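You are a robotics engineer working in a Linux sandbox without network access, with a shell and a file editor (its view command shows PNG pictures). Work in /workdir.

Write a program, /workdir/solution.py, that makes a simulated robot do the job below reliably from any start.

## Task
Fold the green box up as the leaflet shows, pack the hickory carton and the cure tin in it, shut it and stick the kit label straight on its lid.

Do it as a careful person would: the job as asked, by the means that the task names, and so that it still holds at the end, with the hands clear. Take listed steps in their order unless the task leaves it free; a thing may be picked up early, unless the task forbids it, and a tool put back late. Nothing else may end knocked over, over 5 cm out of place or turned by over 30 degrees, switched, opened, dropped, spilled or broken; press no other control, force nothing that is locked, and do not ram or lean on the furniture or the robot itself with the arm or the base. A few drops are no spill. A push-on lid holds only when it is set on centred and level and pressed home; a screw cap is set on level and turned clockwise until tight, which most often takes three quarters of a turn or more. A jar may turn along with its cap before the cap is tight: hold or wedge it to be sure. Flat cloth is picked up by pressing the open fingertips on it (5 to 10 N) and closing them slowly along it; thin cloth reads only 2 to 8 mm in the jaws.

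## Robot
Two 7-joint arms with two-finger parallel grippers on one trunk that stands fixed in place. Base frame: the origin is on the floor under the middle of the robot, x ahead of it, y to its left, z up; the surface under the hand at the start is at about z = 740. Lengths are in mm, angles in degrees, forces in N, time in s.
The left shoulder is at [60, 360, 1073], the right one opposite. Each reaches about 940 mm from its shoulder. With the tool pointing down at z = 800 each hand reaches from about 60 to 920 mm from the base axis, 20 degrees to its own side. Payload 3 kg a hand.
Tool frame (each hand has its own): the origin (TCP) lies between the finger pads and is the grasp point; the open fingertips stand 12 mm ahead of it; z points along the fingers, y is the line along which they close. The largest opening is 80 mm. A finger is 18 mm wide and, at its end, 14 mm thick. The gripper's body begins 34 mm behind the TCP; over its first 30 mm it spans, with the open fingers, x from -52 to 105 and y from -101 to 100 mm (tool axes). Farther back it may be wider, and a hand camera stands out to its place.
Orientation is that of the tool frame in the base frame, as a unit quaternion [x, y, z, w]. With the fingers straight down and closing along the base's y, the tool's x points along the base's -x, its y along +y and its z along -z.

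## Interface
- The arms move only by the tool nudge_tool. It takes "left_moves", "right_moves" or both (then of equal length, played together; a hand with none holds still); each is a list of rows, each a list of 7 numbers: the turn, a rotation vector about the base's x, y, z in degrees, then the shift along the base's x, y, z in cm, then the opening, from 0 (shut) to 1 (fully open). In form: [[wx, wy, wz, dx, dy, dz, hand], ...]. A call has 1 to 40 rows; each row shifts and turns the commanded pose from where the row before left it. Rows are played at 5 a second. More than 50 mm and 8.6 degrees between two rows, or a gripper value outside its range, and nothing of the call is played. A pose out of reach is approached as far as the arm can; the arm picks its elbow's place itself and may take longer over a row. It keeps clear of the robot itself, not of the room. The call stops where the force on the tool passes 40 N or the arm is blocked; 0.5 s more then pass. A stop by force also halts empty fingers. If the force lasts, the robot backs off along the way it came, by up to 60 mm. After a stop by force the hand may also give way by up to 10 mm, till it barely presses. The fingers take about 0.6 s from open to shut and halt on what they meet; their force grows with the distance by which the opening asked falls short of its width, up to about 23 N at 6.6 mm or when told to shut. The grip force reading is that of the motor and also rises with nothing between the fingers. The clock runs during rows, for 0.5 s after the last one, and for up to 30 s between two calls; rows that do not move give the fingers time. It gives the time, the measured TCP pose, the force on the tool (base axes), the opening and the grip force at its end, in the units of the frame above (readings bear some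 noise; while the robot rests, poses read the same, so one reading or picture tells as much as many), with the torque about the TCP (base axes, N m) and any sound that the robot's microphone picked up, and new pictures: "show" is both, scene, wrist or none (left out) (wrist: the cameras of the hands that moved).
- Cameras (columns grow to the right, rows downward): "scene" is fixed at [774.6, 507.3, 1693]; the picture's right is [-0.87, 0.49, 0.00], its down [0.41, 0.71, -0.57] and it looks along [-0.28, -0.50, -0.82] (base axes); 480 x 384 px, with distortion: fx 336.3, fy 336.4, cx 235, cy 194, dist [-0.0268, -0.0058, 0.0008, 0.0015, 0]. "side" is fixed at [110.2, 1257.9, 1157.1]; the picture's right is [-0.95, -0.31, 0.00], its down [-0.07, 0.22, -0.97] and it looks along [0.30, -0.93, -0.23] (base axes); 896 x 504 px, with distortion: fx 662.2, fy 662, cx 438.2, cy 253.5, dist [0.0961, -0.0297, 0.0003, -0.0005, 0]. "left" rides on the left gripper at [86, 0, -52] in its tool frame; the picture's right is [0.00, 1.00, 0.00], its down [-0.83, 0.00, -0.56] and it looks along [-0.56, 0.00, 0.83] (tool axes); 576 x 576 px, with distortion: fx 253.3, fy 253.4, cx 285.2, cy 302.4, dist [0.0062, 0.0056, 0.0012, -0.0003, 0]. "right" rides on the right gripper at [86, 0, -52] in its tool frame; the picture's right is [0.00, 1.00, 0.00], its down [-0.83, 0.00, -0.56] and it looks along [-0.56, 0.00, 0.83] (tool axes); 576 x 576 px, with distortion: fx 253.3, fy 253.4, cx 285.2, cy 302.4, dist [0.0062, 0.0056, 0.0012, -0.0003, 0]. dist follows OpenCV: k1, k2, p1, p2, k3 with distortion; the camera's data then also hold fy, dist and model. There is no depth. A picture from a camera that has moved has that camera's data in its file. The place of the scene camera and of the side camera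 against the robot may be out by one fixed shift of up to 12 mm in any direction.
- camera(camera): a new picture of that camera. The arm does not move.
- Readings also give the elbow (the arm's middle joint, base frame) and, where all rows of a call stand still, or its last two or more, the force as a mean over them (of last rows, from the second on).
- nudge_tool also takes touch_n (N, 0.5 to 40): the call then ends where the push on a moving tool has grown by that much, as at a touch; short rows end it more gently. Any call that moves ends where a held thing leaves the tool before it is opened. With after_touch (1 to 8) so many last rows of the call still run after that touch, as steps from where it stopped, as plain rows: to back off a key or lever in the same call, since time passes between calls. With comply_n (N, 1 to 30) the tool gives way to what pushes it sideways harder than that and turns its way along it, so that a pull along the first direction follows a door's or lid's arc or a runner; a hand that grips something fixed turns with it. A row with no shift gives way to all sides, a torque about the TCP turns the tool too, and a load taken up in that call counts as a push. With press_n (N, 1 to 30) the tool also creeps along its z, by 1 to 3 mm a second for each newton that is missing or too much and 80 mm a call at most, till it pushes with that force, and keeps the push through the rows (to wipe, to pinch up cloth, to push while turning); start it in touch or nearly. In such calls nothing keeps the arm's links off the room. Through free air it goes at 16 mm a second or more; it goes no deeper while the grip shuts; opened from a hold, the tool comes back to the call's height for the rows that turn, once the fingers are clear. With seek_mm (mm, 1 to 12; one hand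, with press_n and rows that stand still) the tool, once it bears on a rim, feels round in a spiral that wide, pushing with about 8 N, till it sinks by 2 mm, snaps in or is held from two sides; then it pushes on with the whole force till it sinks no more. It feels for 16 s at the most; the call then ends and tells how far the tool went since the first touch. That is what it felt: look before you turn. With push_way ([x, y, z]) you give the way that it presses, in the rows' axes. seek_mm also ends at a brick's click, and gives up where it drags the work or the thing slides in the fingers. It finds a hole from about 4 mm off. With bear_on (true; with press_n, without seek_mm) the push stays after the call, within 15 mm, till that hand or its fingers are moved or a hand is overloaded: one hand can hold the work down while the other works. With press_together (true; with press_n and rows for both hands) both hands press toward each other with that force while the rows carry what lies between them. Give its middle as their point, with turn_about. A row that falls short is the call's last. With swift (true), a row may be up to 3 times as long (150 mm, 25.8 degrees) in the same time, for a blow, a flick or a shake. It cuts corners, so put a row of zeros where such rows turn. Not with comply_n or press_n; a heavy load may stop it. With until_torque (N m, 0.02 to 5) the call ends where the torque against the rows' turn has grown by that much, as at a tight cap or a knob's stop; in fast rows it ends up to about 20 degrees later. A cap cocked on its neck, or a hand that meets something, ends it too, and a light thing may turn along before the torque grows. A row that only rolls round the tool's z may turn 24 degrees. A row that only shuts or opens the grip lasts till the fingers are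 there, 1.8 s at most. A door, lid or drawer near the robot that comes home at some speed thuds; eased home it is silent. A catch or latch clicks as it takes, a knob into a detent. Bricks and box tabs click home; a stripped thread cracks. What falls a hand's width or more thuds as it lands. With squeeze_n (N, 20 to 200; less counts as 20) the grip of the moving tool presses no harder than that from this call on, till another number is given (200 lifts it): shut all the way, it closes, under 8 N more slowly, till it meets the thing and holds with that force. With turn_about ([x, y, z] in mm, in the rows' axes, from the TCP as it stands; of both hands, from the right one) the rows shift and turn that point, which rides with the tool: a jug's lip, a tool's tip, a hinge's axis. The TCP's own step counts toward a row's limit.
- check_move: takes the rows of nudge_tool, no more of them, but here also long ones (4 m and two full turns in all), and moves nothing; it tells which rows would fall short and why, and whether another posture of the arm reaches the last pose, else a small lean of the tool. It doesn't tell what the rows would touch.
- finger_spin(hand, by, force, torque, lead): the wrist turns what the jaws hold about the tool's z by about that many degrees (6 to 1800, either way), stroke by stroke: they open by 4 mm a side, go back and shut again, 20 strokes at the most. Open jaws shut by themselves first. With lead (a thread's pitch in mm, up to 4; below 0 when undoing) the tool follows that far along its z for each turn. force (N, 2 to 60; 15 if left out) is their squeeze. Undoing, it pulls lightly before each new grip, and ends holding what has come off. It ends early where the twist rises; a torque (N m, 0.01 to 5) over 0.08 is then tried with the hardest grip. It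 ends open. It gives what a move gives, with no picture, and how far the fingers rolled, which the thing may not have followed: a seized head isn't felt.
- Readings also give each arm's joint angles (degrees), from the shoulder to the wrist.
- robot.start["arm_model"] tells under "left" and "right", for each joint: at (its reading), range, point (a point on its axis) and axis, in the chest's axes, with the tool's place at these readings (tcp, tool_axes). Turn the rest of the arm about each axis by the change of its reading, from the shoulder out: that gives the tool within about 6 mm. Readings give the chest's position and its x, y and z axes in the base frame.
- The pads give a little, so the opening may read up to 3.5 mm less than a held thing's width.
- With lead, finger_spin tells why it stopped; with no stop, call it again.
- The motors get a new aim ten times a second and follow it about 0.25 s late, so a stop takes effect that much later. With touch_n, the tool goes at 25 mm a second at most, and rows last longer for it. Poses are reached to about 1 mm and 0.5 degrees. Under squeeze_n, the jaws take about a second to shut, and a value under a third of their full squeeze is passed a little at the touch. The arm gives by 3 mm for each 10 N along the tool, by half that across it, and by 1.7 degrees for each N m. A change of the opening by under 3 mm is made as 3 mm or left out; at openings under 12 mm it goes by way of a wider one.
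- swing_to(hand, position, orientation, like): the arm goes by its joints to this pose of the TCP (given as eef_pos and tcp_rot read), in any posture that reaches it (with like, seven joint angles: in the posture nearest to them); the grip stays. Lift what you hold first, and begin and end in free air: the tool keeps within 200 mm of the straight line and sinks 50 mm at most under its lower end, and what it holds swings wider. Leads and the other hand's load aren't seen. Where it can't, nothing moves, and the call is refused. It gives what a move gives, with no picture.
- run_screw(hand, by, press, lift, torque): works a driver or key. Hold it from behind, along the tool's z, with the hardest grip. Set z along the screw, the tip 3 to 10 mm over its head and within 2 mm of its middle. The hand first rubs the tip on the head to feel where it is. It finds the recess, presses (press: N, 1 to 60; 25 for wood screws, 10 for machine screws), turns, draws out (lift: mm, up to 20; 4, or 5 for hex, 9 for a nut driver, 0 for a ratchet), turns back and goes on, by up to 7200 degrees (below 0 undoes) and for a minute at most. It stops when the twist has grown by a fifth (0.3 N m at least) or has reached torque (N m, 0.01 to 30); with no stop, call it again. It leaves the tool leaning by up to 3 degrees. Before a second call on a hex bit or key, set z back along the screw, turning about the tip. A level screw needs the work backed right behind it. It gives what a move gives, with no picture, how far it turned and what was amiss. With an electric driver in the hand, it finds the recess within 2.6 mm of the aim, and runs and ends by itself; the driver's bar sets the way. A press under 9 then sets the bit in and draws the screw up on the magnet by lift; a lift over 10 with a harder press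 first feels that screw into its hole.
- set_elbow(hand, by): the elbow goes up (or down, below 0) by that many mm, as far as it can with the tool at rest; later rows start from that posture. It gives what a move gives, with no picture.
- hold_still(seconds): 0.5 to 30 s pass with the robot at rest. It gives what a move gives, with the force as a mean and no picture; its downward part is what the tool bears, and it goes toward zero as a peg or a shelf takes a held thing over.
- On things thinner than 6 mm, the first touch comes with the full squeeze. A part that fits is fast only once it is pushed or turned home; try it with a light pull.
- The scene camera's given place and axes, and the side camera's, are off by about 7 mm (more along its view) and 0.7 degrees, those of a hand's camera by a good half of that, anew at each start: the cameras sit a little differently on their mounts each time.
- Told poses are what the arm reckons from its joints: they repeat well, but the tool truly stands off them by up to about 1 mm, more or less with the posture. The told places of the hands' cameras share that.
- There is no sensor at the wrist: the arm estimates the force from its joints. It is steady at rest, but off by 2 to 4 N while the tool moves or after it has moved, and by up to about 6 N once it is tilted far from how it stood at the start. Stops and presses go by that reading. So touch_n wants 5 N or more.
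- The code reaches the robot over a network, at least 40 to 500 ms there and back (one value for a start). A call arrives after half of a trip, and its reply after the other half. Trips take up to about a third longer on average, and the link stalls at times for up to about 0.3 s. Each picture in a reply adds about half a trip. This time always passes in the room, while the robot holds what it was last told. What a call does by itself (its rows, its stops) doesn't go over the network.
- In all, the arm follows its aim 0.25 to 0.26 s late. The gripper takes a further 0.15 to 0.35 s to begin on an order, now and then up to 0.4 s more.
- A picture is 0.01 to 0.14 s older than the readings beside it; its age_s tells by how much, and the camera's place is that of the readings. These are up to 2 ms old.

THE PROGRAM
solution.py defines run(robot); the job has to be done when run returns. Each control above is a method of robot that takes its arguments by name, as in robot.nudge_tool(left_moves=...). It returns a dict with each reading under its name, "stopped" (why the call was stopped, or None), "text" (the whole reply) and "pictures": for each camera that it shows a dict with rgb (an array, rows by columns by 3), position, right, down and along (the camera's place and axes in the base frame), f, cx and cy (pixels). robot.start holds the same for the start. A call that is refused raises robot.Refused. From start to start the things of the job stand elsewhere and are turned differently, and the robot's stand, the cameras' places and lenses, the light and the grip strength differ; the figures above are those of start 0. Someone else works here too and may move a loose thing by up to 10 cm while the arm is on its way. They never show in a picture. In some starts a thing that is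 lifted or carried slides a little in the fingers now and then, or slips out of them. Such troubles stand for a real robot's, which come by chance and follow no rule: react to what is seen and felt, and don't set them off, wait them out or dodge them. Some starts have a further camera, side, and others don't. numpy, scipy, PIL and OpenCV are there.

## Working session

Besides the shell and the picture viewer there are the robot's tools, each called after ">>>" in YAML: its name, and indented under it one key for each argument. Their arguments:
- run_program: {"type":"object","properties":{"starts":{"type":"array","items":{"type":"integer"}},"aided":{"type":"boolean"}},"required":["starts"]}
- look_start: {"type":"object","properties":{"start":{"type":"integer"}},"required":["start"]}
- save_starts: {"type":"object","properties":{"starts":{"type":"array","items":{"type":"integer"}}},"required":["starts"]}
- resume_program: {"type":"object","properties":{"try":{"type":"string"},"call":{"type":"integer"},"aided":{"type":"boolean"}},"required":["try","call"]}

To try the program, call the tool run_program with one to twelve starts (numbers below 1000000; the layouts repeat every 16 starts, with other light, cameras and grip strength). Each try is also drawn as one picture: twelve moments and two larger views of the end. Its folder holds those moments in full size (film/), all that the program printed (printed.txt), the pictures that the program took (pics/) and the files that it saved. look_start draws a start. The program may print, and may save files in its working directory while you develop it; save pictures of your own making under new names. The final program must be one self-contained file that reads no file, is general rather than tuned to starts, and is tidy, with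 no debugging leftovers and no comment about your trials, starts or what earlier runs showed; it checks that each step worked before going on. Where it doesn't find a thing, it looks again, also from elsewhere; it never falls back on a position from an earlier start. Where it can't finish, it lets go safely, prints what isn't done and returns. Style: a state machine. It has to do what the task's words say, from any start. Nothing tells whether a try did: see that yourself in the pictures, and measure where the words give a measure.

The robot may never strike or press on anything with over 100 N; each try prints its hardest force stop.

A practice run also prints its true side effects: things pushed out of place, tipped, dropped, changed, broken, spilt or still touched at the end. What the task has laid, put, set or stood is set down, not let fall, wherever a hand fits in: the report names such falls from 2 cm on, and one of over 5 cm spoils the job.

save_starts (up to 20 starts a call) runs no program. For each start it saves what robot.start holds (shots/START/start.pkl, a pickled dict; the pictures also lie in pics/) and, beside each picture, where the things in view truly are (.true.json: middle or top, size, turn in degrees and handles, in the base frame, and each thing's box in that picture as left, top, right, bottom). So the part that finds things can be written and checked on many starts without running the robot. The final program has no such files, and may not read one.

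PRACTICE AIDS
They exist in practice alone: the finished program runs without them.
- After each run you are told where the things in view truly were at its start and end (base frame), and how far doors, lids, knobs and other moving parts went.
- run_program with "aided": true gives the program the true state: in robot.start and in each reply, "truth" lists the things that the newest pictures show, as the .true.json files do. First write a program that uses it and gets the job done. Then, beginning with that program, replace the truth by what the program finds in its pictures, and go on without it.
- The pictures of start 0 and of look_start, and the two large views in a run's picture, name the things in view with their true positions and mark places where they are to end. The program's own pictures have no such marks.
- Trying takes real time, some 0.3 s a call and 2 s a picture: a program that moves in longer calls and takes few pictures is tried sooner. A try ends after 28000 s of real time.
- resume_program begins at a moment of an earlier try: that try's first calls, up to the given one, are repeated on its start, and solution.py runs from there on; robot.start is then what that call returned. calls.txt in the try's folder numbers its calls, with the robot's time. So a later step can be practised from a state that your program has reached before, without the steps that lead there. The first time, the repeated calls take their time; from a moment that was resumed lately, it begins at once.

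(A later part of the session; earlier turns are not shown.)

View /workdir/tmp/scenes.png

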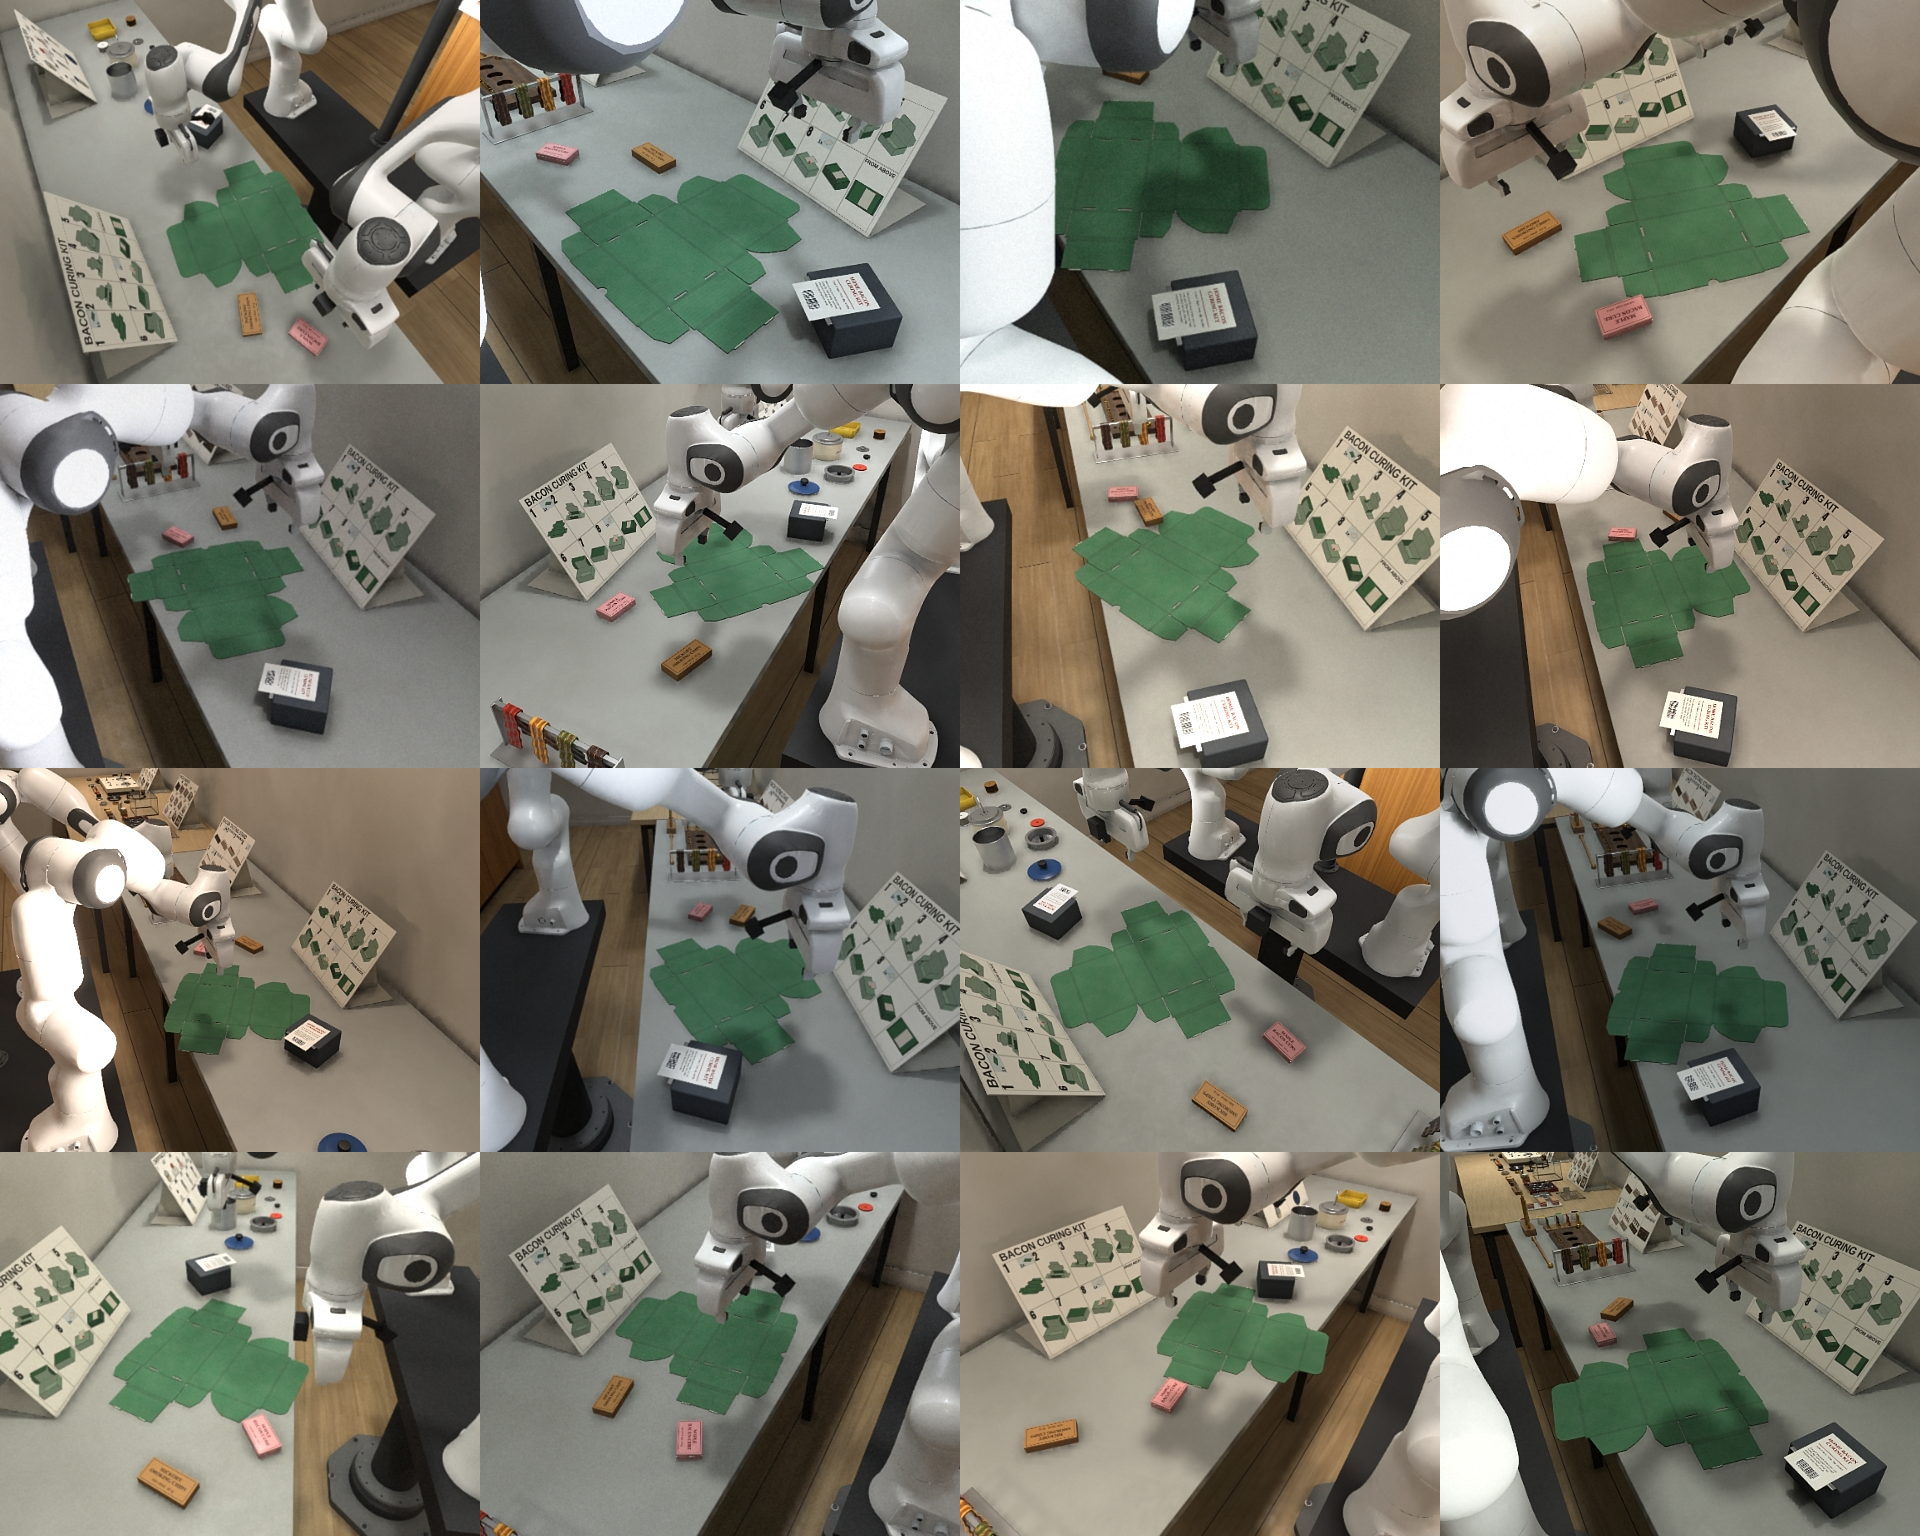

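```bash
cd /workdir; python3 -c "
import json,pickle
for i in range(16):
    T={}
    for c in ['scene','left','right','side']:
        try:
            for t in json.load(open(f'shots/{i}/pics/000_{c}.true.json'))['things']: T.setdefault(t['name'],t)
        except Exception as e: print(e)
    d=pickle.load(open(f'shots/{i}/start.pkl','rb'))
    print('==',i,d['left_eef_pos'],d['right_eef_pos'],d['chest position'],list(d['pictures']), d['pictures']['scene']['position'])
    for n in T:
        if 'size' in T[n] and 'centre' in T[n]: print('   ',n,T[n]['centre'],T[n]['size'],T[n]['yaw'],T[n].get('foot_top_z'))
    print('    ',[n.replace('green box ','') for n in T if 'moves' in T[n]])
"
```

```text
== 0 [499.3, 425.4, 1002.1] [594.1, -116.9, 999.2] [-0.0, 0.1, 1073.1] ['scene', 'right', 'left', 'side'] [ 774.6  507.3 1693. ]
    green box [406.0, 74.0, 741.0] [216.0, 133.0, 3.0] -97.0 [740.0, 743.0]
    hickory carton [616.0, 306.0, 750.0] [110.0, 52.0, 21.0] -112.0 [740.0, 761.0]
    cure tin [514.0, 432.0, 750.0] [90.0, 54.0, 21.0] -70.0 [740.0, 761.0]
    kit label [393.0, -383.0, 815.0] [76.0, 114.0, 0.0] -61.0 [814.0, 816.0]
    crisp maple rasher [528.0, 710.0, 815.0] [30.0, 34.0, 88.0] 0.0 [771.0, 859.0]
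     ['right lid wing', 'right back ear', 'left inner wall', 'lid', 'tuck flap', 'left wall top', 'back wall', 'right wall top', 'right outer wall', 'right inner wall']
== 1 [443.8, 307.6, 1049.8] [642.9, -208.0, 1066.1] [0.1, -0.1, 1073.1] ['scene', 'right', 'left', 'side'] [ 101.3 -596.3 1404.1]
    green box [488.0, 8.0, 741.0] [216.0, 133.0, 3.0] -87.0 [740.0, 743.0]
    hickory carton [673.0, 294.0, 750.0] [110.0, 52.0, 21.0] -88.0 [740.0, 761.0]
    cure tin [503.0, 460.0, 750.0] [90.0, 54.0, 21.0] -61.0 [740.0, 761.0]
    kit label [603.0, -306.0, 815.0] [76.0, 114.0, 0.0] -118.0 [814.0, 816.0]
    label feeder [626.0, -318.0, 777.0] [120.0, 118.0, 75.0] -118.0 [740.0, 815.0]
     ['left inner wall', 'left wall top', 'right back ear', 'right lid wing', 'left outer wall', 'right inner wall', 'right wall top', 'left front ear', 'right outer wall', 'left back ear']
== 2 [484.2, 411.7, 1025.4] [572.3, 34.6, 1005.7] [-0.0, 0.0, 1072.7] ['scene', 'right', 'left', 'side'] [ 105.6 -602.8 1490.8]
    green box [398.0, 124.0, 741.0] [216.0, 133.0, 3.0] -126.0 [740.0, 743.0]
    hickory carton [592.0, 424.0, 750.0] [110.0, 52.0, 21.0] 120.0 [740.0, 761.0]
    cure tin [334.0, 430.0, 750.0] [90.0, 54.0, 21.0] -97.0 [740.0, 761.0]
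    kit label [327.0, -272.0, 815.0] [76.0, 114.0, 0.0] -113.0 [814.0, 816.0]
     ['lid', 'left lid wing', 'back wall', 'tuck flap', 'left back ear', 'right lid wing', 'left inner wall', 'left wall top', 'left front ear', 'right back ear', 'left outer wall']
== 3 [511.0, 388.3, 1036.9] [603.3, -129.8, 1027.5] [0.2, 0.1, 1073.0] ['scene', 'right', 'left', 'side'] [  25.   609.9 1461.2]
    green box [435.0, 110.0, 741.0] [216.0, 133.0, 3.0] -120.0 [740.0, 743.0]
    hickory carton [671.0, 349.0, 750.0] [110.0, 52.0, 21.0] -95.0 [740.0, 761.0]
    cure tin [385.0, 348.0, 750.0] [90.0, 54.0, 21.0] 67.0 [740.0, 761.0]
    kit label [498.0, -247.0, 815.0] [76.0, 114.0, 0.0] -116.0 [814.0, 816.0]
    label feeder [521.0, -258.0, 777.0] [120.0, 118.0, 75.0] -116.0 [740.0, 815.0]
    curing kit leaflet [841.0, -14.0, 873.0] [420.0, 193.0, 265.0] -95.0 [740.0, 1005.0]
     ['right lid wing', 'left inner wall', 'tuck flap', 'lid', 'left wall top', 'left front ear', 'right back ear', 'left outer wall', 'back wall']
== 4 [521.1, 350.5, 991.9] [628.7, -159.1, 1076.5] [-0.1, 0.1, 1072.9] ['scene', 'right', 'left', 'side'] [ 173.6 -938.8 1629. ]
    green box [593.0, 122.0, 742.0] [216.0, 133.0, 3.0] 172.0 [740.0, 743.0]
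    hickory carton [726.0, 368.0, 750.0] [110.0, 52.0, 21.0] 84.0 [740.0, 761.0]
    cure tin [550.0, 325.0, 750.0] [90.0, 54.0, 21.0] 117.0 [740.0, 761.0]
    kit label [553.0, -361.0, 815.0] [76.0, 114.0, 0.0] -128.0 [814.0, 816.0]
    crisp pepper rasher [504.0, 660.0, 815.0] [30.0, 34.0, 88.0] 0.0 [771.0, 859.0]
    crisp herb rasher [566.0, 660.0, 815.0] [30.0, 34.0, 88.0] 0.0 [771.0, 859.0]
     ['right front ear', 'front wall', 'right outer wall', 'right wall top', 'tuck flap', 'left lid wing', 'right inner wall', 'lid', 'left front ear']
== 5 [458.9, 297.6, 998.1] [580.2, -169.6, 1034.5] [-0.1, 0.2, 1073.1] ['scene', 'right', 'left', 'side'] [   1.7 1069.7 1552.4]
    green box [469.0, 20.0, 741.0] [216.0, 133.0, 3.0] -125.0 [740.0, 743.0]
    hickory carton [438.0, 367.0, 750.0] [110.0, 52.0, 21.0] -105.0 [740.0, 761.0]
    cure tin [692.0, 287.0, 750.0] [90.0, 54.0, 21.0] -97.0 [740.0, 761.0]
    kit label [367.0, -332.0, 815.0] [76.0, 114.0, 0.0] -78.0 [814.0, 816.0]
    label feeder [393.0, -326.0, 777.0] [120.0, 118.0, 75.0] -78.0 [740.0, 815.0]
     ['left front ear', 'right lid wing', 'left inner wall', 'lid', 'left wall top', 'right back ear', 'left outer wall', 'tuck flap', 'back wall', 'front wall']
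== 6 [553.7, 336.1, 1000.9] [668.8, -178.0, 1051.4] [-0.1, -0.0, 1073.0] ['scene', 'right', 'left', 'side'] [ 391.6 -745.1 1501.3]
    green box [520.0, 25.0, 741.0] [216.0, 133.0, 3.0] -56.0 [740.0, 743.0]
    hickory carton [563.0, 283.0, 752.0] [110.0, 52.0, 21.0] -85.0 [740.0, 764.0]
    cure tin [508.0, 396.0, 750.0] [90.0, 54.0, 21.0] -11.0 [740.0, 761.0]
    kit label [519.0, -405.0, 815.0] [76.0, 114.0, 0.0] -93.0 [814.0, 816.0]
     ['left lid wing', 'left back ear', 'right inner wall', 'right wall top', 'right outer wall', 'left inner wall', 'left wall top', 'right back ear', 'left outer wall', 'right front ear', 'lid']
== 7 [450.0, 442.9, 1002.1] [598.9, -39.5, 1006.5] [-0.1, 0.1, 1073.1] ['scene', 'right', 'left', 'side'] [ 328.1 -591.3 1525.2]
    green box [492.0, 143.0, 742.0] [216.0, 133.0, 3.0] -93.0 [740.0, 743.0]
    hickory carton [733.0, 451.0, 750.0] [110.0, 52.0, 21.0] -71.0 [740.0, 761.0]
    cure tin [520.0, 408.0, 752.0] [90.0, 54.0, 21.0] -25.0 [740.0, 765.0]
    kit label [486.0, -283.0, 815.0] [76.0, 114.0, 0.0] -123.0 [814.0, 816.0]
     ['right back ear', 'left inner wall', 'right lid wing', 'right wall top', 'right outer wall', 'right inner wall', 'left wall top', 'left front ear', 'left outer wall', 'back wall', 'lid']
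== 8 [422.6, 304.3, 1000.1] [479.0, -74.7, 981.1] [-0.1, -0.1, 1072.9] ['scene', 'right', 'left', 'side'] [   95.8 -1245.1  1743.7]
    green box [512.0, 53.0, 741.0] [216.0, 133.0, 3.0] -118.0 [740.0, 743.0]
    hickory carton [766.0, 357.0, 750.0] [110.0, 52.0, 21.0] 112.0 [740.0, 761.0]
    cure tin [594.0, 391.0, 750.0] [90.0, 54.0, 21.0] 48.0 [740.0, 761.0]
    kit label [685.0, -276.0, 815.0] [76.0, 114.0, 0.0] -65.0 [814.0, 816.0]
     ['right outer wall', 'right wall top', 'right back ear', 'right inner wall', 'right front ear', 'back wall', 'left front ear', 'right lid wing', 'front wall', 'lid', 'left wall top']
== 9 [604.7, 304.6, 1064.9] [659.8, -225.9, 991.8] [0.2, -0.0, 1072.9] ['scene', 'right', 'left', 'side'] [ 445.9 -758.7 1406.6]
    green box [527.0, -30.0, 742.0] [216.0, 133.0, 3.0] -64.0 [740.0, 743.0]
    hickory carton [655.0, 326.0, 750.0] [110.0, 52.0, 21.0] -121.0 [740.0, 761.0]
    cure tin [513.0, 360.0, 750.0] [90.0, 54.0, 21.0] 60.0 [740.0, 761.0]
    kit label [452.0, -319.0, 815.0] [76.0, 114.0, 0.0] -111.0 [814.0, 816.0]
    label feeder [477.0, -328.0, 777.0] [120.0, 118.0, 75.0] -111.0 [740.0, 815.0]
    curing kit leaflet [961.0, -114.0, 873.0] [420.0, 193.0, 265.0] -89.0 [740.0, 1005.0]
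     ['right inner wall', 'right wall top', 'right outer wall', 'right back ear', 'right front ear', 'right lid wing', 'back wall', 'left lid wing', 'front wall']
== 10 [499.3, 227.5, 1061.3] [533.6, -186.3, 1065.2] [-0.1, -0.1, 1072.9] ['scene', 'right', 'left', 'side'] [ 927.7  491.1 1585.4]
    green box [510.0, -61.0, 741.0] [216.0, 133.0, 3.0] -108.0 [740.0, 743.0]
    hickory carton [703.0, 317.0, 750.0] [110.0, 52.0, 21.0] -80.0 [740.0, 761.0]
    cure tin [487.0, 320.0, 750.0] [90.0, 54.0, 21.0] 86.0 [740.0, 761.0]
    kit label [633.0, -425.0, 815.0] [76.0, 114.0, 0.0] -74.0 [814.0, 816.0]
     ['right back ear', 'right outer wall', 'right wall top', 'left inner wall', 'back wall', 'right inner wall', 'left wall top', 'left front ear', 'right lid wing', 'left outer wall', 'right front ear']
== 11 [552.6, 270.1, 991.9] [582.0, -245.3, 1007.4] [0.0, -0.0, 1073.1] ['scene', 'right', 'left', 'side'] [  186.2 -1112.3  1593.6]
    green box [464.0, -93.0, 741.0] [216.0, 133.0, 3.0] -114.0 [740.0, 743.0]
    hickory carton [402.0, 269.0, 750.0] [110.0, 52.0, 21.0] 119.0 [740.0, 761.0]
    cure tin [523.0, 375.0, 750.0] [90.0, 54.0, 21.0] -172.0 [740.0, 761.0]
    kit label [452.0, -461.0, 815.0] [76.0, 114.0, 0.0] -85.0 [814.0, 816.0]
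    label feeder [478.0, -459.0, 777.0] [120.0, 118.0, 75.0] -85.0 [740.0, 815.0]
     ['right lid wing', 'right back ear', 'lid', 'back wall', 'left inner wall', 'tuck flap', 'right outer wall', 'left wall top', 'right wall top', 'right inner wall']
== 12 [411.0, 326.8, 978.2] [664.5, -191.9, 1019.2] [0.1, 0.1, 1073.2] ['scene', 'right', 'left', 'side'] [ 495.3  825.8 1417.8]
    green box [722.0, 80.0, 742.0] [216.0, 133.0, 3.0] 70.0 [740.0, 743.0]
    hickory carton [671.0, 468.0, 750.0] [110.0, 52.0, 21.0] 157.0 [740.0, 761.0]
    cure tin [503.0, 339.0, 750.0] [90.0, 54.0, 21.0] 119.0 [740.0, 761.0]
    kit label [699.0, -276.0, 815.0] [76.0, 114.0, 0.0] -54.0 [814.0, 816.0]
    label feeder [720.0, -261.0, 777.0] [120.0, 118.0, 75.0] -54.0 [740.0, 815.0]
     ['tuck flap', 'left inner wall', 'right lid wing', 'left wall top', 'left outer wall', 'left front ear', 'lid', 'left back ear', 'right back ear', 'back wall']
== 13 [455.1, 333.8, 1063.9] [556.2, -85.6, 985.3] [-0.1, -0.0, 1073.1] ['scene', 'right', 'left', 'side'] [ 121.8 1010.3 1634.8]
    green box [557.0, 101.0, 741.0] [216.0, 133.0, 3.0] -84.0 [740.0, 743.0]
    hickory carton [721.0, 413.0, 750.0] [110.0, 52.0, 21.0] -80.0 [740.0, 761.0]
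    cure tin [501.0, 439.0, 750.0] [90.0, 54.0, 21.0] 119.0 [740.0, 761.0]
    kit label [673.0, -256.0, 815.0] [76.0, 114.0, 0.0] -63.0 [814.0, 816.0]
    label feeder [697.0, -245.0, 777.0] [120.0, 118.0, 75.0] -63.0 [740.0, 815.0]
     ['right wall top', 'right inner wall', 'right outer wall', 'right front ear', 'right back ear', 'front wall', 'back wall', 'left inner wall', 'right lid wing', 'left wall top']
== 14 [531.1, 333.8, 1059.7] [677.9, -157.2, 1002.1] [-0.0, 0.1, 1072.8] ['scene', 'right', 'left', 'side'] [ 163.2  822.  1449.4]
    green box [633.0, 55.0, 742.0] [216.0, 133.0, 3.0] 105.0 [740.0, 743.0]
    hickory carton [707.0, 597.0, 750.0] [110.0, 52.0, 21.0] 52.0 [740.0, 761.0]
    cure tin [572.0, 352.0, 750.0] [90.0, 54.0, 21.0] -81.0 [740.0, 761.0]
    kit label [566.0, -254.0, 815.0] [76.0, 114.0, 0.0] -58.0 [814.0, 816.0]
    label feeder [588.0, -241.0, 777.0] [120.0, 118.0, 75.0] -58.0 [740.0, 815.0]
     ['left inner wall', 'left wall top', 'left outer wall', 'left back ear', 'left front ear', 'right inner wall', 'left lid wing', 'right wall top', 'back wall', 'right outer wall']
== 15 [597.2, 149.0, 1039.1] [556.8, -222.5, 1005.9] [-0.1, 0.1, 1073.1] ['scene', 'right', 'left', 'side'] [ 140.5 -755.8 1378.5]
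    green box [512.0, -95.0, 742.0] [216.0, 133.0, 3.0] 81.0 [740.0, 743.0]
    hickory carton [476.0, 314.0, 750.0] [110.0, 52.0, 21.0] -141.0 [740.0, 761.0]
    cure tin [389.0, 196.0, 750.0] [90.0, 54.0, 21.0] -91.0 [740.0, 761.0]
    kit label [573.0, -451.0, 815.0] [76.0, 114.0, 0.0] -89.0 [814.0, 816.0]
    label feeder [599.0, -450.0, 777.0] [120.0, 118.0, 75.0] -89.0 [740.0, 815.0]
     ['left front ear', 'left outer wall', 'left wall top', 'left inner wall', 'front wall', 'right inner wall', 'left back ear', 'right wall top', 'right outer wall', 'right front ear']
```

```bash
cd /workdir; cat > solution.py <<'EOF'
import numpy as np, os, pickle
from scipy.spatial.transform import Rotation as Rot
from PIL import Image

def pose(r, h):
    return np.array(r[h+'_eef_pos']), Rot.from_quat(r[h+'_tcp_rot'])

def goto(robot, r, h, p, R, op=1.0, show=None):
    p0, R0 = pose(r, h)
    d = np.array(p)-p0
    w = (R*R0.inv()).as_rotvec(degrees=True)
    n = int(max(1, np.ceil(np.linalg.norm(d)/40), np.ceil(np.linalg.norm(w)/8)))
    rows = [list(w/n)+list(d/n/10)+[op] for _ in range(n)]
    kw = {h+'_moves': rows}
    if show: kw['show'] = show
    r = robot.nudge_tool(**kw)
    print(r['text'])
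    return r

DOWN = Rot.from_quat([0,1,0,0])
def run(robot):
    print(os.getcwd(), os.listdir('.'))
    print([a for a in dir(robot) if not a.startswith('_')])
    r = robot.start
    print(r.keys())
    print(r.get('truth'))
    # camera along +x, pitched down 30 deg => tool pitched forward by 26
    R = Rot.from_euler('y', -26, degrees=True)*DOWN
    r = goto(robot, r, 'right', [680,-120,960], R, show='wrist')
    r = goto(robot, r, 'right', [740,-120,1000], R, show='wrist')
    r = goto(robot, r, 'right', [740,-120,900], R, show='wrist')
    r = goto(robot, r, 'right', [740,70,900], R, show='wrist')
    r = goto(robot, r, 'right', [740,70,1000], R, show='wrist')
    r = goto(robot, r, 'right', [740,-20,1000], R, show='wrist')
    r = goto(robot, r, 'right', [740,-20,900], R, show='wrist')
    R = Rot.from_euler('y', 34, degrees=True)*DOWN
    r = goto(robot, r, 'right', [520,50,1020], R, show='wrist')
    print(r.keys(), r.get('truth'))
EOF
```

```text
(no output)
```

>>> run_program:
  starts: [3]
  aided: true

```text
start 3: the program ran to its end; ended at 13 s after 8 calls; force stops 0; side effects: none; picture: runs/002_start3/film.png
truly, at the start (base frame, mm): green box middle [435.0, 110.0, 741.0], turned -120.0 degrees; hickory carton middle [671.0, 349.0, 750.0], turned -95.0 degrees; green box inside top [438.0, 108.0, 743.0], turned -120.0 degrees; cure tin middle [385.0, 348.0, 750.0], turned 67.0 degrees; kit label middle [498.0, -247.0, 815.0], turned -116.0 degrees; label feeder middle [521.0, -258.0, 777.0], turned -116.0 degrees; green box right lid wing middle [546.0, -94.0, 741.0], turned to 0.0 degrees (shut 90.0, open 0.0); green box left inner wall middle [540.0, 294.0, 742.0], turned to 0.0 degrees (shut 90.0, open 0.0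); green box tuck flap middle [686.0, -35.0, 741.0], turned to -0.0 degrees (shut 90.0, open 0.0); green box lid middle [605.0, 12.0, 741.0], turned to -0.0 degrees (shut 90.0, open 0.0); green box left wall top middle [523.0, 263.0, 742.0], turned to 0.0 degrees (shut 90.0, open 0.0); curing kit leaflet middle [841.0, -14.0, 873.0], turned -95.0 degrees; green box left front ear middle [417.0, 276.0, 741.0], turned to -0.0 degrees (shut 90.0, open 0.0); green box right back ear middle [452.0, -56.0, 741.0], turned to 0.0 degrees (shut 90.0, open 0.0); green box left outer wall middle [505.0, 232.0, 742.0], turned to 0.0 degrees (shut 90.0, open 0.0); green box back wall middle [521.0, 61.0, 741.0], turned to 0.0 degrees (shut 90.0, open 0.0)
truly, at the end (base frame, mm): green box middle [435.0, 110.0, 741.0], turned -120.0 degrees; hickory carton middle [671.0, 349.0, 750.0], turned -95.0 degrees; green box inside top [438.0, 108.0, 743.0], turned -120.0 degrees; cure tin middle [385.0, 348.0, 750.0], turned 67.0 degrees; kit label middle [498.0, -247.0, 815.0], turned -116.0 degrees; green box back wall middle [521.0, 61.0, 741.0], turned to 0.0 degrees (shut 90.0, open 0.0); green box lid middle [605.0, 12.0, 741.0], turned to -0.0 degrees (shut 90.0, open 0.0); green box right back ear middle [452.0, -56.0, 741.0], turned to 0.0 degrees (shut 90.0, open 0.0); green box left inner wall middle [540.0, 294.0, 742.0], turned to 0.0 degrees (shut 90.0, open 0.0); green box left back ear middle [587.0, 178.0, 741.0], turned to 0.0 degrees (shut 90.0, open 0.0); green box right lid wing middle [546.0, -94.0, 741.0], turned to 0.0 degrees (shut 90.0, open 0.0); green box left wall top middle [523.0, 263.0, 742.0], turned to 0.0 degrees (shut 90.0, open 0.0); green box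 left lid wing middle [667.0, 117.0, 741.0], turned to 0.0 degrees (shut 90.0, open 0.0); green box right outer wall middle [364.0, -12.0, 741.0], turned to 0.0 degrees (shut 90.0, open 0.0); green box left front ear middle [417.0, 276.0, 741.0], turned to -0.0 degrees (shut 90.0, open 0.0); green box left outer wall middle [505.0, 232.0, 742.0], turned to 0.0 degrees (shut 90.0, open 0.0)
truly, parts that move: green box right lid wing turns from 90 (shut) to 0 (open) degrees: 0 at the start, 0 to 0 on the way, 0 at the end; green box left inner wall turns from 90 (shut) to 0 (open) degrees: 0 at the start, 0 to 0 on the way, 0 at the end; green box tuck flap turns from 90 (shut) to 0 (open) degrees: -0 at the start, -0 to -0 on the way, -0 at the end; green box lid turns from 90 (shut) to 0 (open) degrees: -0 at the start, -0 to -0 on the way, -0 at the end; green box left wall top turns from 90 (shut) to 0 (open) degrees: 0 at the start, 0 to 0 on the way, 0 at the end; green box left front ear turns from 90 (shut) to 0 (open) degrees: -0 at the start, -0 to -0 on the way, -0 at the end; green box right back ear turns from 90 (shut) to 0 (open) degrees: 0 at the start, 0 to 0 on the way, 0 at the end; green box left outer wall turns from 90 (shut) to 0 (open) degrees: 0 at the start, 0 to 0 on the way, 0 at the end
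ntre': [385.0, 348.0, 750.0], 'size': [90.0, 54.0, 21.0], 'yaw': 67.0, 'tilt': 0, 'foot_top_z': [740.0, 761.0]}, {'name': 'kit label', 'centre': [498.0, -247.0, 815.0], 'size': [76.0, 114.0, 0.0], 'yaw': -116.0, 'tilt': 0, 'foot_top_z': [814.0, 816.0]}, {'name': 'green box back wall', 'centre': [521.0, 61.0, 741.0], 'moves': 'turns', 'axis': [-0.5, -0.87, 0.0], 'pivot': [492.0, 77.0, 741.0], 'now': 0.0, 'shut_open': [90.0, 0.0]}, {'name': 'green box lid', 'centre': [605.0, 12.0, 741.0], 'moves': 'turns', 'axis': [-0.5, -0.87, 0.0], 'pivot': [549.0, 44.0, 741.0], 'now': -0.0, 'shut_open': [90.0, 0.0]}, {'name': 'green box right back ear', 'centre': [452.0, -56.0, 741.0], 'handles': [[436.0, -75.0, 741.0]], 'moves': 'turns', 'axis': [-0.87, 0.5, 0.0], 'pivot': [469.0, -31.0, 741.0], 'now': 0.0, 'shut_open': [90.0, 0.0]}, {'name': 'green box left inner wall', 'centre': [540.0, 294.0, 742.0], 'handles': [[553.0, 315.0, 742.0]], 'moves': 'turns', 'axis': [0.87, -0.5, 0.0], 'pivot': [524.0, 266.0, 742.0], 'now': 0.0, 'shut_open': [90.0, 0.0]}, {'name': 'green box left back ear', 'centre': [587.0, 178.0, 741.0], 'handles': [[595.0, 201.0, 741.0]], 'moves': 'turns', 'axis': [0.87, -0.5, 0.0], 'pivot': [573.0, 151.0, 741.0], 'now': 0.0, 'shut_open': [90.0, 0.0]}, {'name': 'green box right lid wing', 'centre': [546.0, -94.0, 741.0], 'handles': [[546.0, -121.0, 741.0]], 'moves': 'turns', 'axis': [-0.87, 0.5, 0.0], 'pivot': [555.0, -71.0, 741.0], 'now': 0.0, 'shut_open': [90.0, 0.0]}, {'name': 'green box left wall top', 'centre': [523.0, 263.0, 742.0], 'moves': 'turns', 'axis': [0.87, -0.5, 0.0], 'pivot': [521.0, 260.0, 742.0], 'now': 0.0, 'shut_open': [90.0, 0.0]}, {'name': 'green box left lid wing', 'centre': [667.0, 117.0, 741.0], 'handles': [[691.0, 130.0, 741.0]], 'moves': 'turns',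 'axis': [0.87, -0.5, 0.0], 'pivot': [652.0, 97.0, 741.0], 'now': 0.0, 'shut_open': [90.0, 0.0]}, {'name': 'green box right outer wall', 'centre': [364.0, -12.0, 741.0], 'moves': 'turns', 'axis': [-0.87, 0.5, 0.0], 'pivot': [381.0, 16.0, 741.0], 'now': 0.0, 'shut_open': [90.0, 0.0]}, {'name': 'green box left front ear', 'centre': [417.0, 276.0, 741.0], 'handles': [[433.0, 295.0, 741.0]], 'moves': 'turns', 'axis': [0.87, -0.5, 0.0], 'pivot': [401.0, 251.0, 741.0], 'now': -0.0, 'shut_open': [90.0, 0.0]}, {'name': 'green box left outer wall', 'centre': [505.0, 232.0, 742.0], 'moves': 'turns', 'axis': [0.87, -0.5, 0.0], 'pivot': [489.0, 204.0, 741.0], 'now': 0.0, 'shut_open': [90.0, 0.0]}]
```

```bash
cd /workdir; ls -R runs | head -80; cat runs/002_start3/calls.txt; head -c 3000 runs/002_start3/printed.txt
```

```text
runs:
002_start3

runs/002_start3:
calls.txt
film
film.png
pics
printed.txt
solution.py

runs/002_start3/film:
00_0s.png
01_0s.png
02_6s.png
03_6s.png
04_6s.png
05_6s.png
06_13s.png
07_13s.png
08_13s.png
09_13s.png
10_13s.png
11_13s.png

runs/002_start3/pics:
000_left.json
000_left.png
000_right.json
000_right.png
000_scene.json
000_scene.png
000_side.json
000_side.png
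001_right.json
001_right.png
002_right.json
002_right.png
003_right.json
003_right.png
004_right.json
004_right.png
006_right.json
006_right.png
007_right.json
007_right.png
008_right.json
008_right.png
009_right.json
009_right.png
1 1.6 s nudge_tool
2 2.8 s nudge_tool
3 4.3 s nudge_tool
4 6.2 s nudge_tool
5 7.6 s nudge_tool
6 9.0 s nudge_tool
7 10.5 s nudge_tool
8 12.9 s nudge_tool
/workdir/runs/002_start3 ['.link', 'solution.py', 'printed.txt', 'pics']
['Refused', 'start']
dict_keys(['stopped', 'text', 'time_s', 'left_eef_pos', 'left_tcp_rot', 'left_force', 'left_wrist_torque', 'left_finger_gap', 'left_finger_force', 'left_joint angles', 'left_elbow', 'right_eef_pos', 'right_tcp_rot', 'right_force', 'right_wrist_torque', 'right_finger_gap', 'right_finger_force', 'right_joint angles', 'right_elbow', 'chest position', 'chest axes', 'truth', 'pictures', 'arm_model'])
[{'name': 'green box', 'centre': [435.0, 110.0, 741.0], 'size': [216.0, 133.0, 3.0], 'yaw': -120.0, 'tilt': 0, 'foot_top_z': [740.0, 743.0]}, {'name': 'hickory carton', 'centre': [671.0, 349.0, 750.0], 'size': [110.0, 52.0, 21.0], 'yaw': -95.0, 'tilt': 0, 'foot_top_z': [740.0, 761.0]}, {'name': 'green box inside', 'top': [438.0, 108.0, 743.0], 'size': [172.0, 106.0], 'yaw': -120.0}, {'name': 'cure tin', 'centre': [385.0, 348.0, 750.0], 'size': [90.0, 54.0, 21.0], 'yaw': 67.0, 'tilt': 0, 'foot_top_z': [740.0, 761.0]}, {'name': 'kit label', 'centre': [498.0, -247.0, 815.0], 'size': [76.0, 114.0, 0.0], 'yaw': -116.0, 'tilt': 0, 'foot_top_z': [814.0, 816.0]}, {'name': 'label feeder', 'centre': [521.0, -258.0, 777.0], 'size': [120.0, 118.0, 75.0], 'yaw': -116.0, 'tilt': 0, 'foot_top_z': [740.0, 815.0]}, {'name': 'green box right lid wing', 'centre': [546.0, -94.0, 741.0], 'handles': [[546.0, -121.0, 741.0]], 'moves':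 'turns', 'axis': [-0.87, 0.5, 0.0], 'pivot': [555.0, -71.0, 741.0], 'now': 0.0, 'shut_open': [90.0, 0.0]}, {'name': 'green box left inner wall', 'centre': [540.0, 294.0, 742.0], 'handles': [[553.0, 315.0, 742.0]], 'moves': 'turns', 'axis': [0.87, -0.5, 0.0], 'pivot': [524.0, 266.0, 742.0], 'now': 0.0, 'shut_open': [90.0, 0.0]}, {'name': 'green box tuck flap', 'centre': [686.0, -35.0, 741.0], 'handles': [[704.0, -45.0, 741.0]], 'moves': 'turns', 'axis': [-0.5, -0.87, 0.0], 'pivot': [661.0, -20.0, 741.0], 'now': -0.0, 'shut_open': [90.0, 0.0]}, {'name': 'green box lid', 'centre': [605.0, 12.0, 741.0], 'moves': 'turns', 'axis': [-0.5, -0.87, 0.0], 'pivot': [549.0, 44.0, 741.0], 'now': -0.0, 'shut_open': [90.0, 0.0]}, {'name': 'green box left wall top', 'centre': [523.0, 263.0, 742.0], 'moves': 'turns', 'axis': [0.87, -0.5, 0.0], 'pivot': [521.0, 260.0, 742.0], 'now': 0.0, 'shut_open': [90.0, 0.0]}, {'name': 'curing kit leaflet', 'centre': [841.0, -14.0, 873.0], 'size': [420.0, 193.0, 265.0], 'yaw': -95.0, 'tilt': 0, 'foot_top_z': [740.0, 1005.0]}, {'name': 'green box left front ear', 'centre': [417.0, 276.0, 741.0], 'handles': [[433.0, 295.0, 741.0]], 'moves': 'turns', 'axis': [0.87, -0.5, 0.0], 'pivot': [401.0, 251.0, 741.0], 'now': -0.0, 'shut_open': [90.0, 0.0]}, {'name': 'green box right back ear', 'centre': [452.0, -56.0, 741.0], 'handles': [[436.0, -75.0, 741.0]], 'moves': 'turns', 'axis': [-0.87, 0.5, 0.0], 'pivot': [469.0, -31.0, 741.0], 'now': 0.0, 'shut_open': [90.0, 0.0]}, {'name': 'green box left outer wall', 'centre': [505.0, 232.0, 742.0], 'mov
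```

View /workdir/runs/002_start3/film.png

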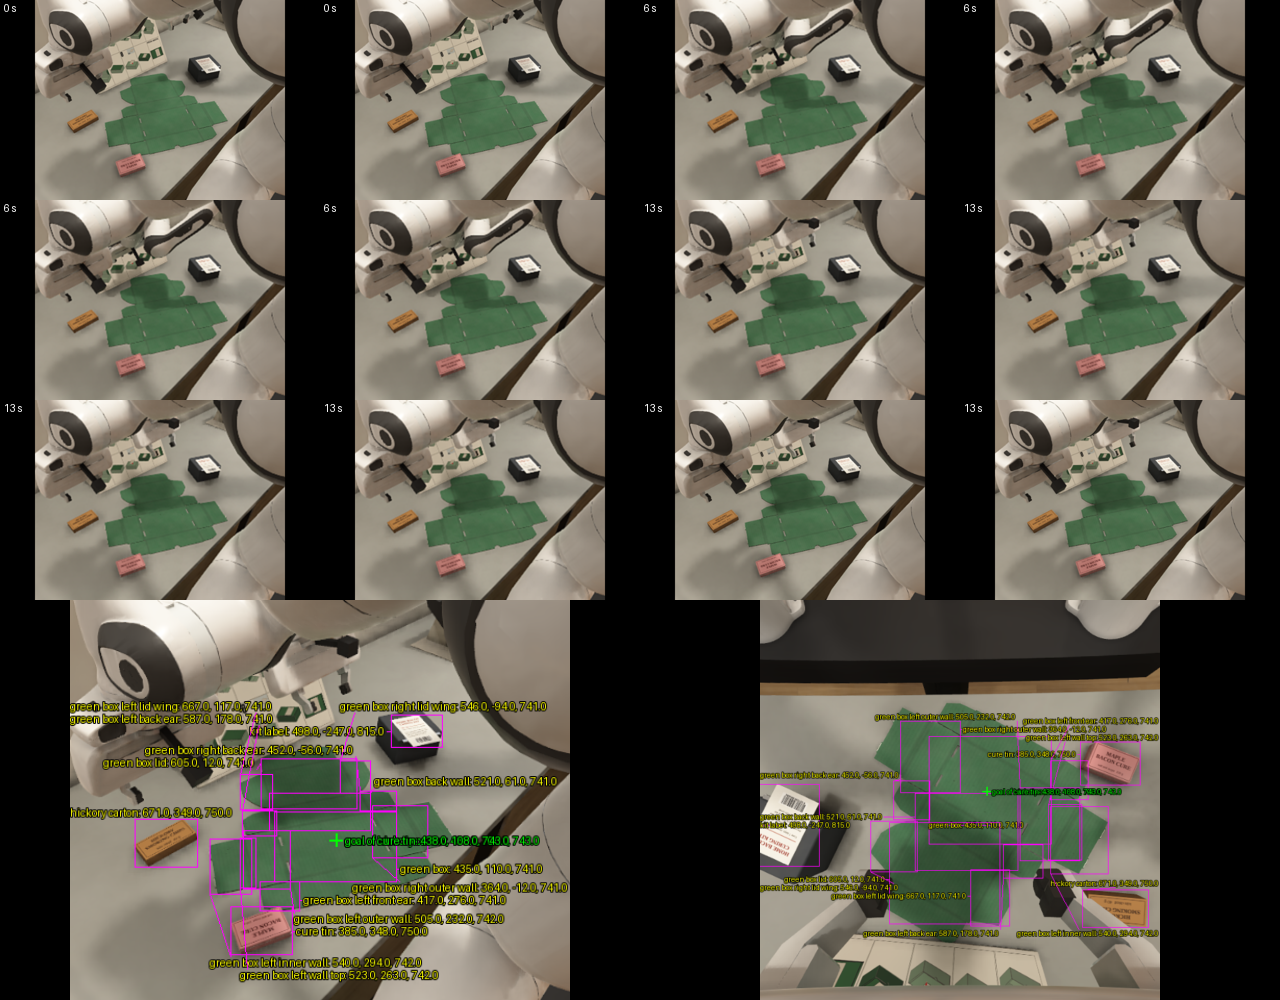

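```bash
cd /workdir; python3 -c "
from PIL import Image
ims=[Image.open(f'runs/002_start3/pics/{i:03d}_right.png').rotate(180) for i in (2,3,4,6,7,8)]
W=Image.new('RGB',(576*3,576*2))
for i,im in enumerate(ims): W.paste(im,((i%3)*576,(i//3)*576))
W.save('tmp/a.png')
"
```

```text
(no output)
```

View /workdir/tmp/a.png

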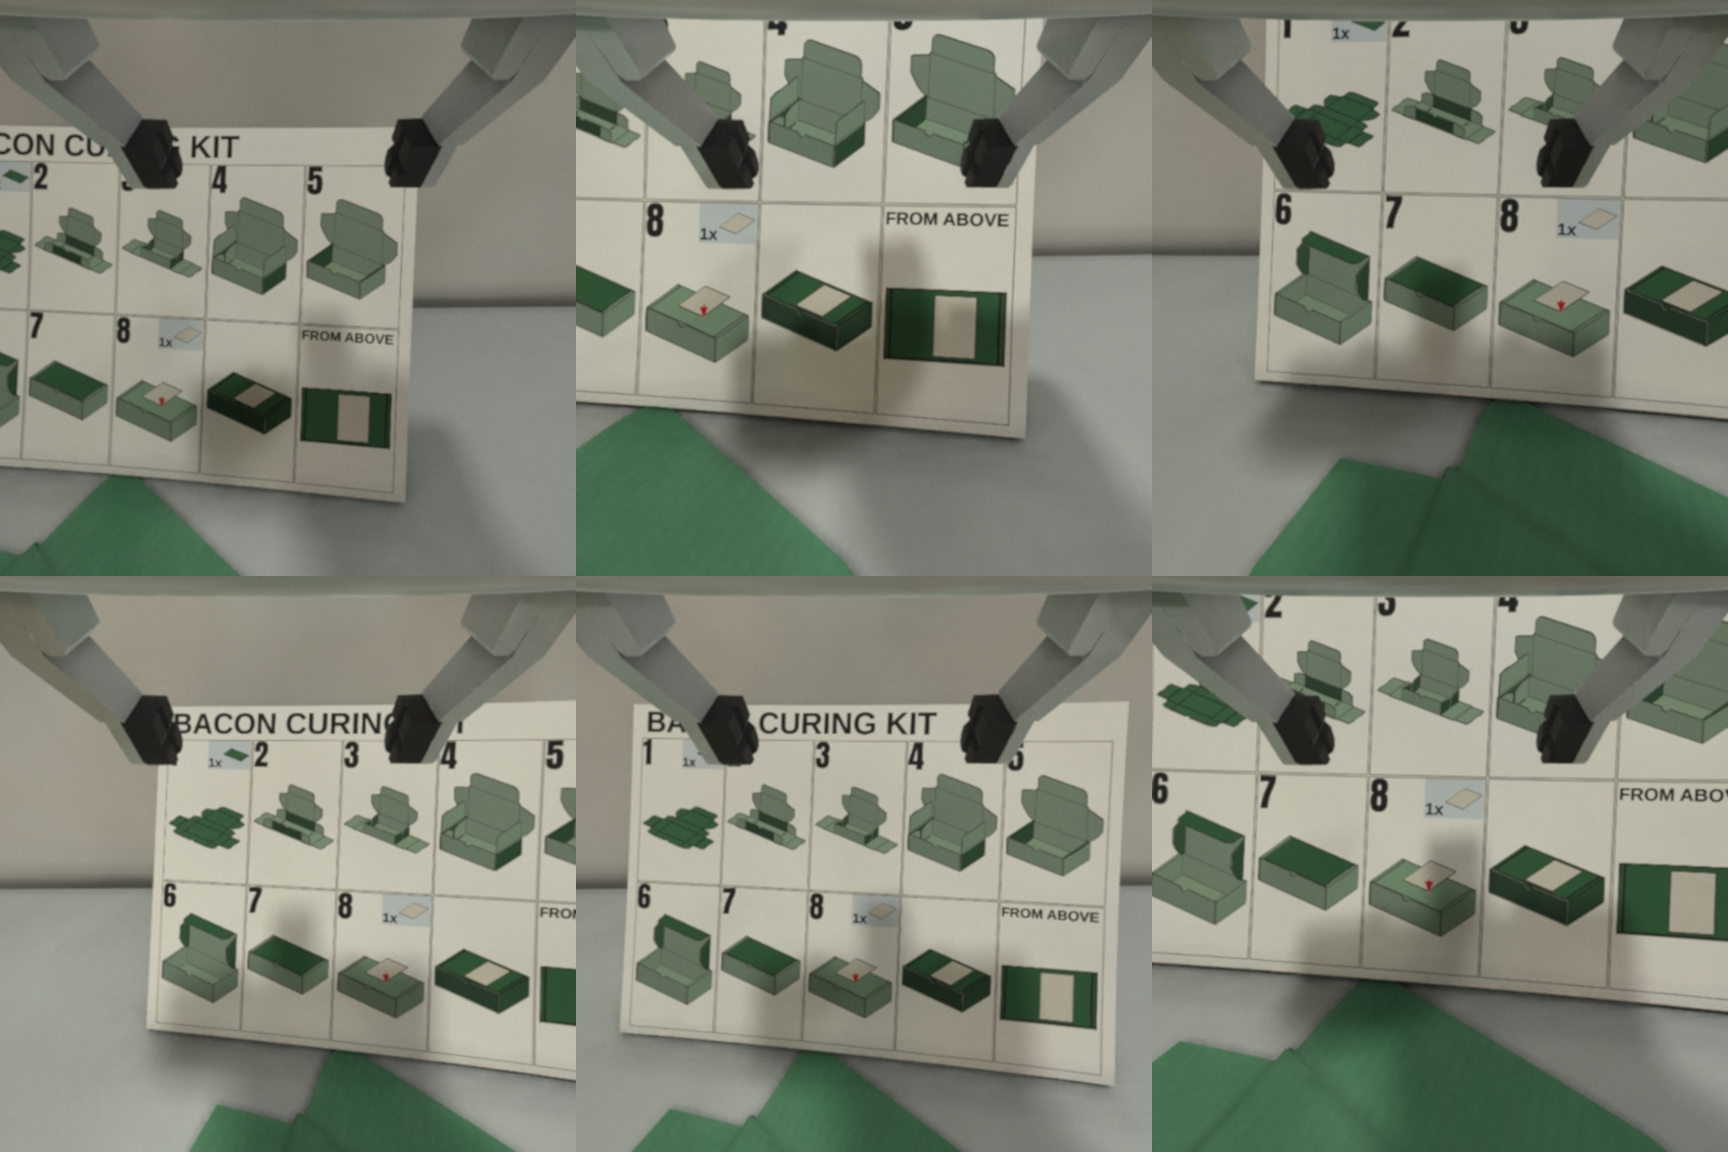

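```bash
cd /workdir; python3 -c "
from PIL import Image
a=Image.open('runs/002_start3/pics/004_right.png').rotate(180)
b=Image.open('runs/002_start3/pics/003_right.png').rotate(180)
c=Image.open('runs/002_start3/pics/008_right.png').rotate(180)
crops=[a.crop((230,40,360,170)),c.crop((215,45,345,175)),b.crop((185,35,315,175)),b.crop((310,25,450,175)),a.crop((110,220,240,350)),b.crop((300,250,440,390))]
W=Image.new('RGB',(560*3,560*2))
for i,im in enumerate(crops): W.paste(im.resize((560,560),Image.LANCZOS),((i%3)*560,(i//3)*560))
W.save('tmp/a.png')
Image.open('runs/002_start3/pics/009_right.png').resize((1152,1152),Image.LANCZOS).save('tmp/b.png')
"
```

```text
(no output)
```

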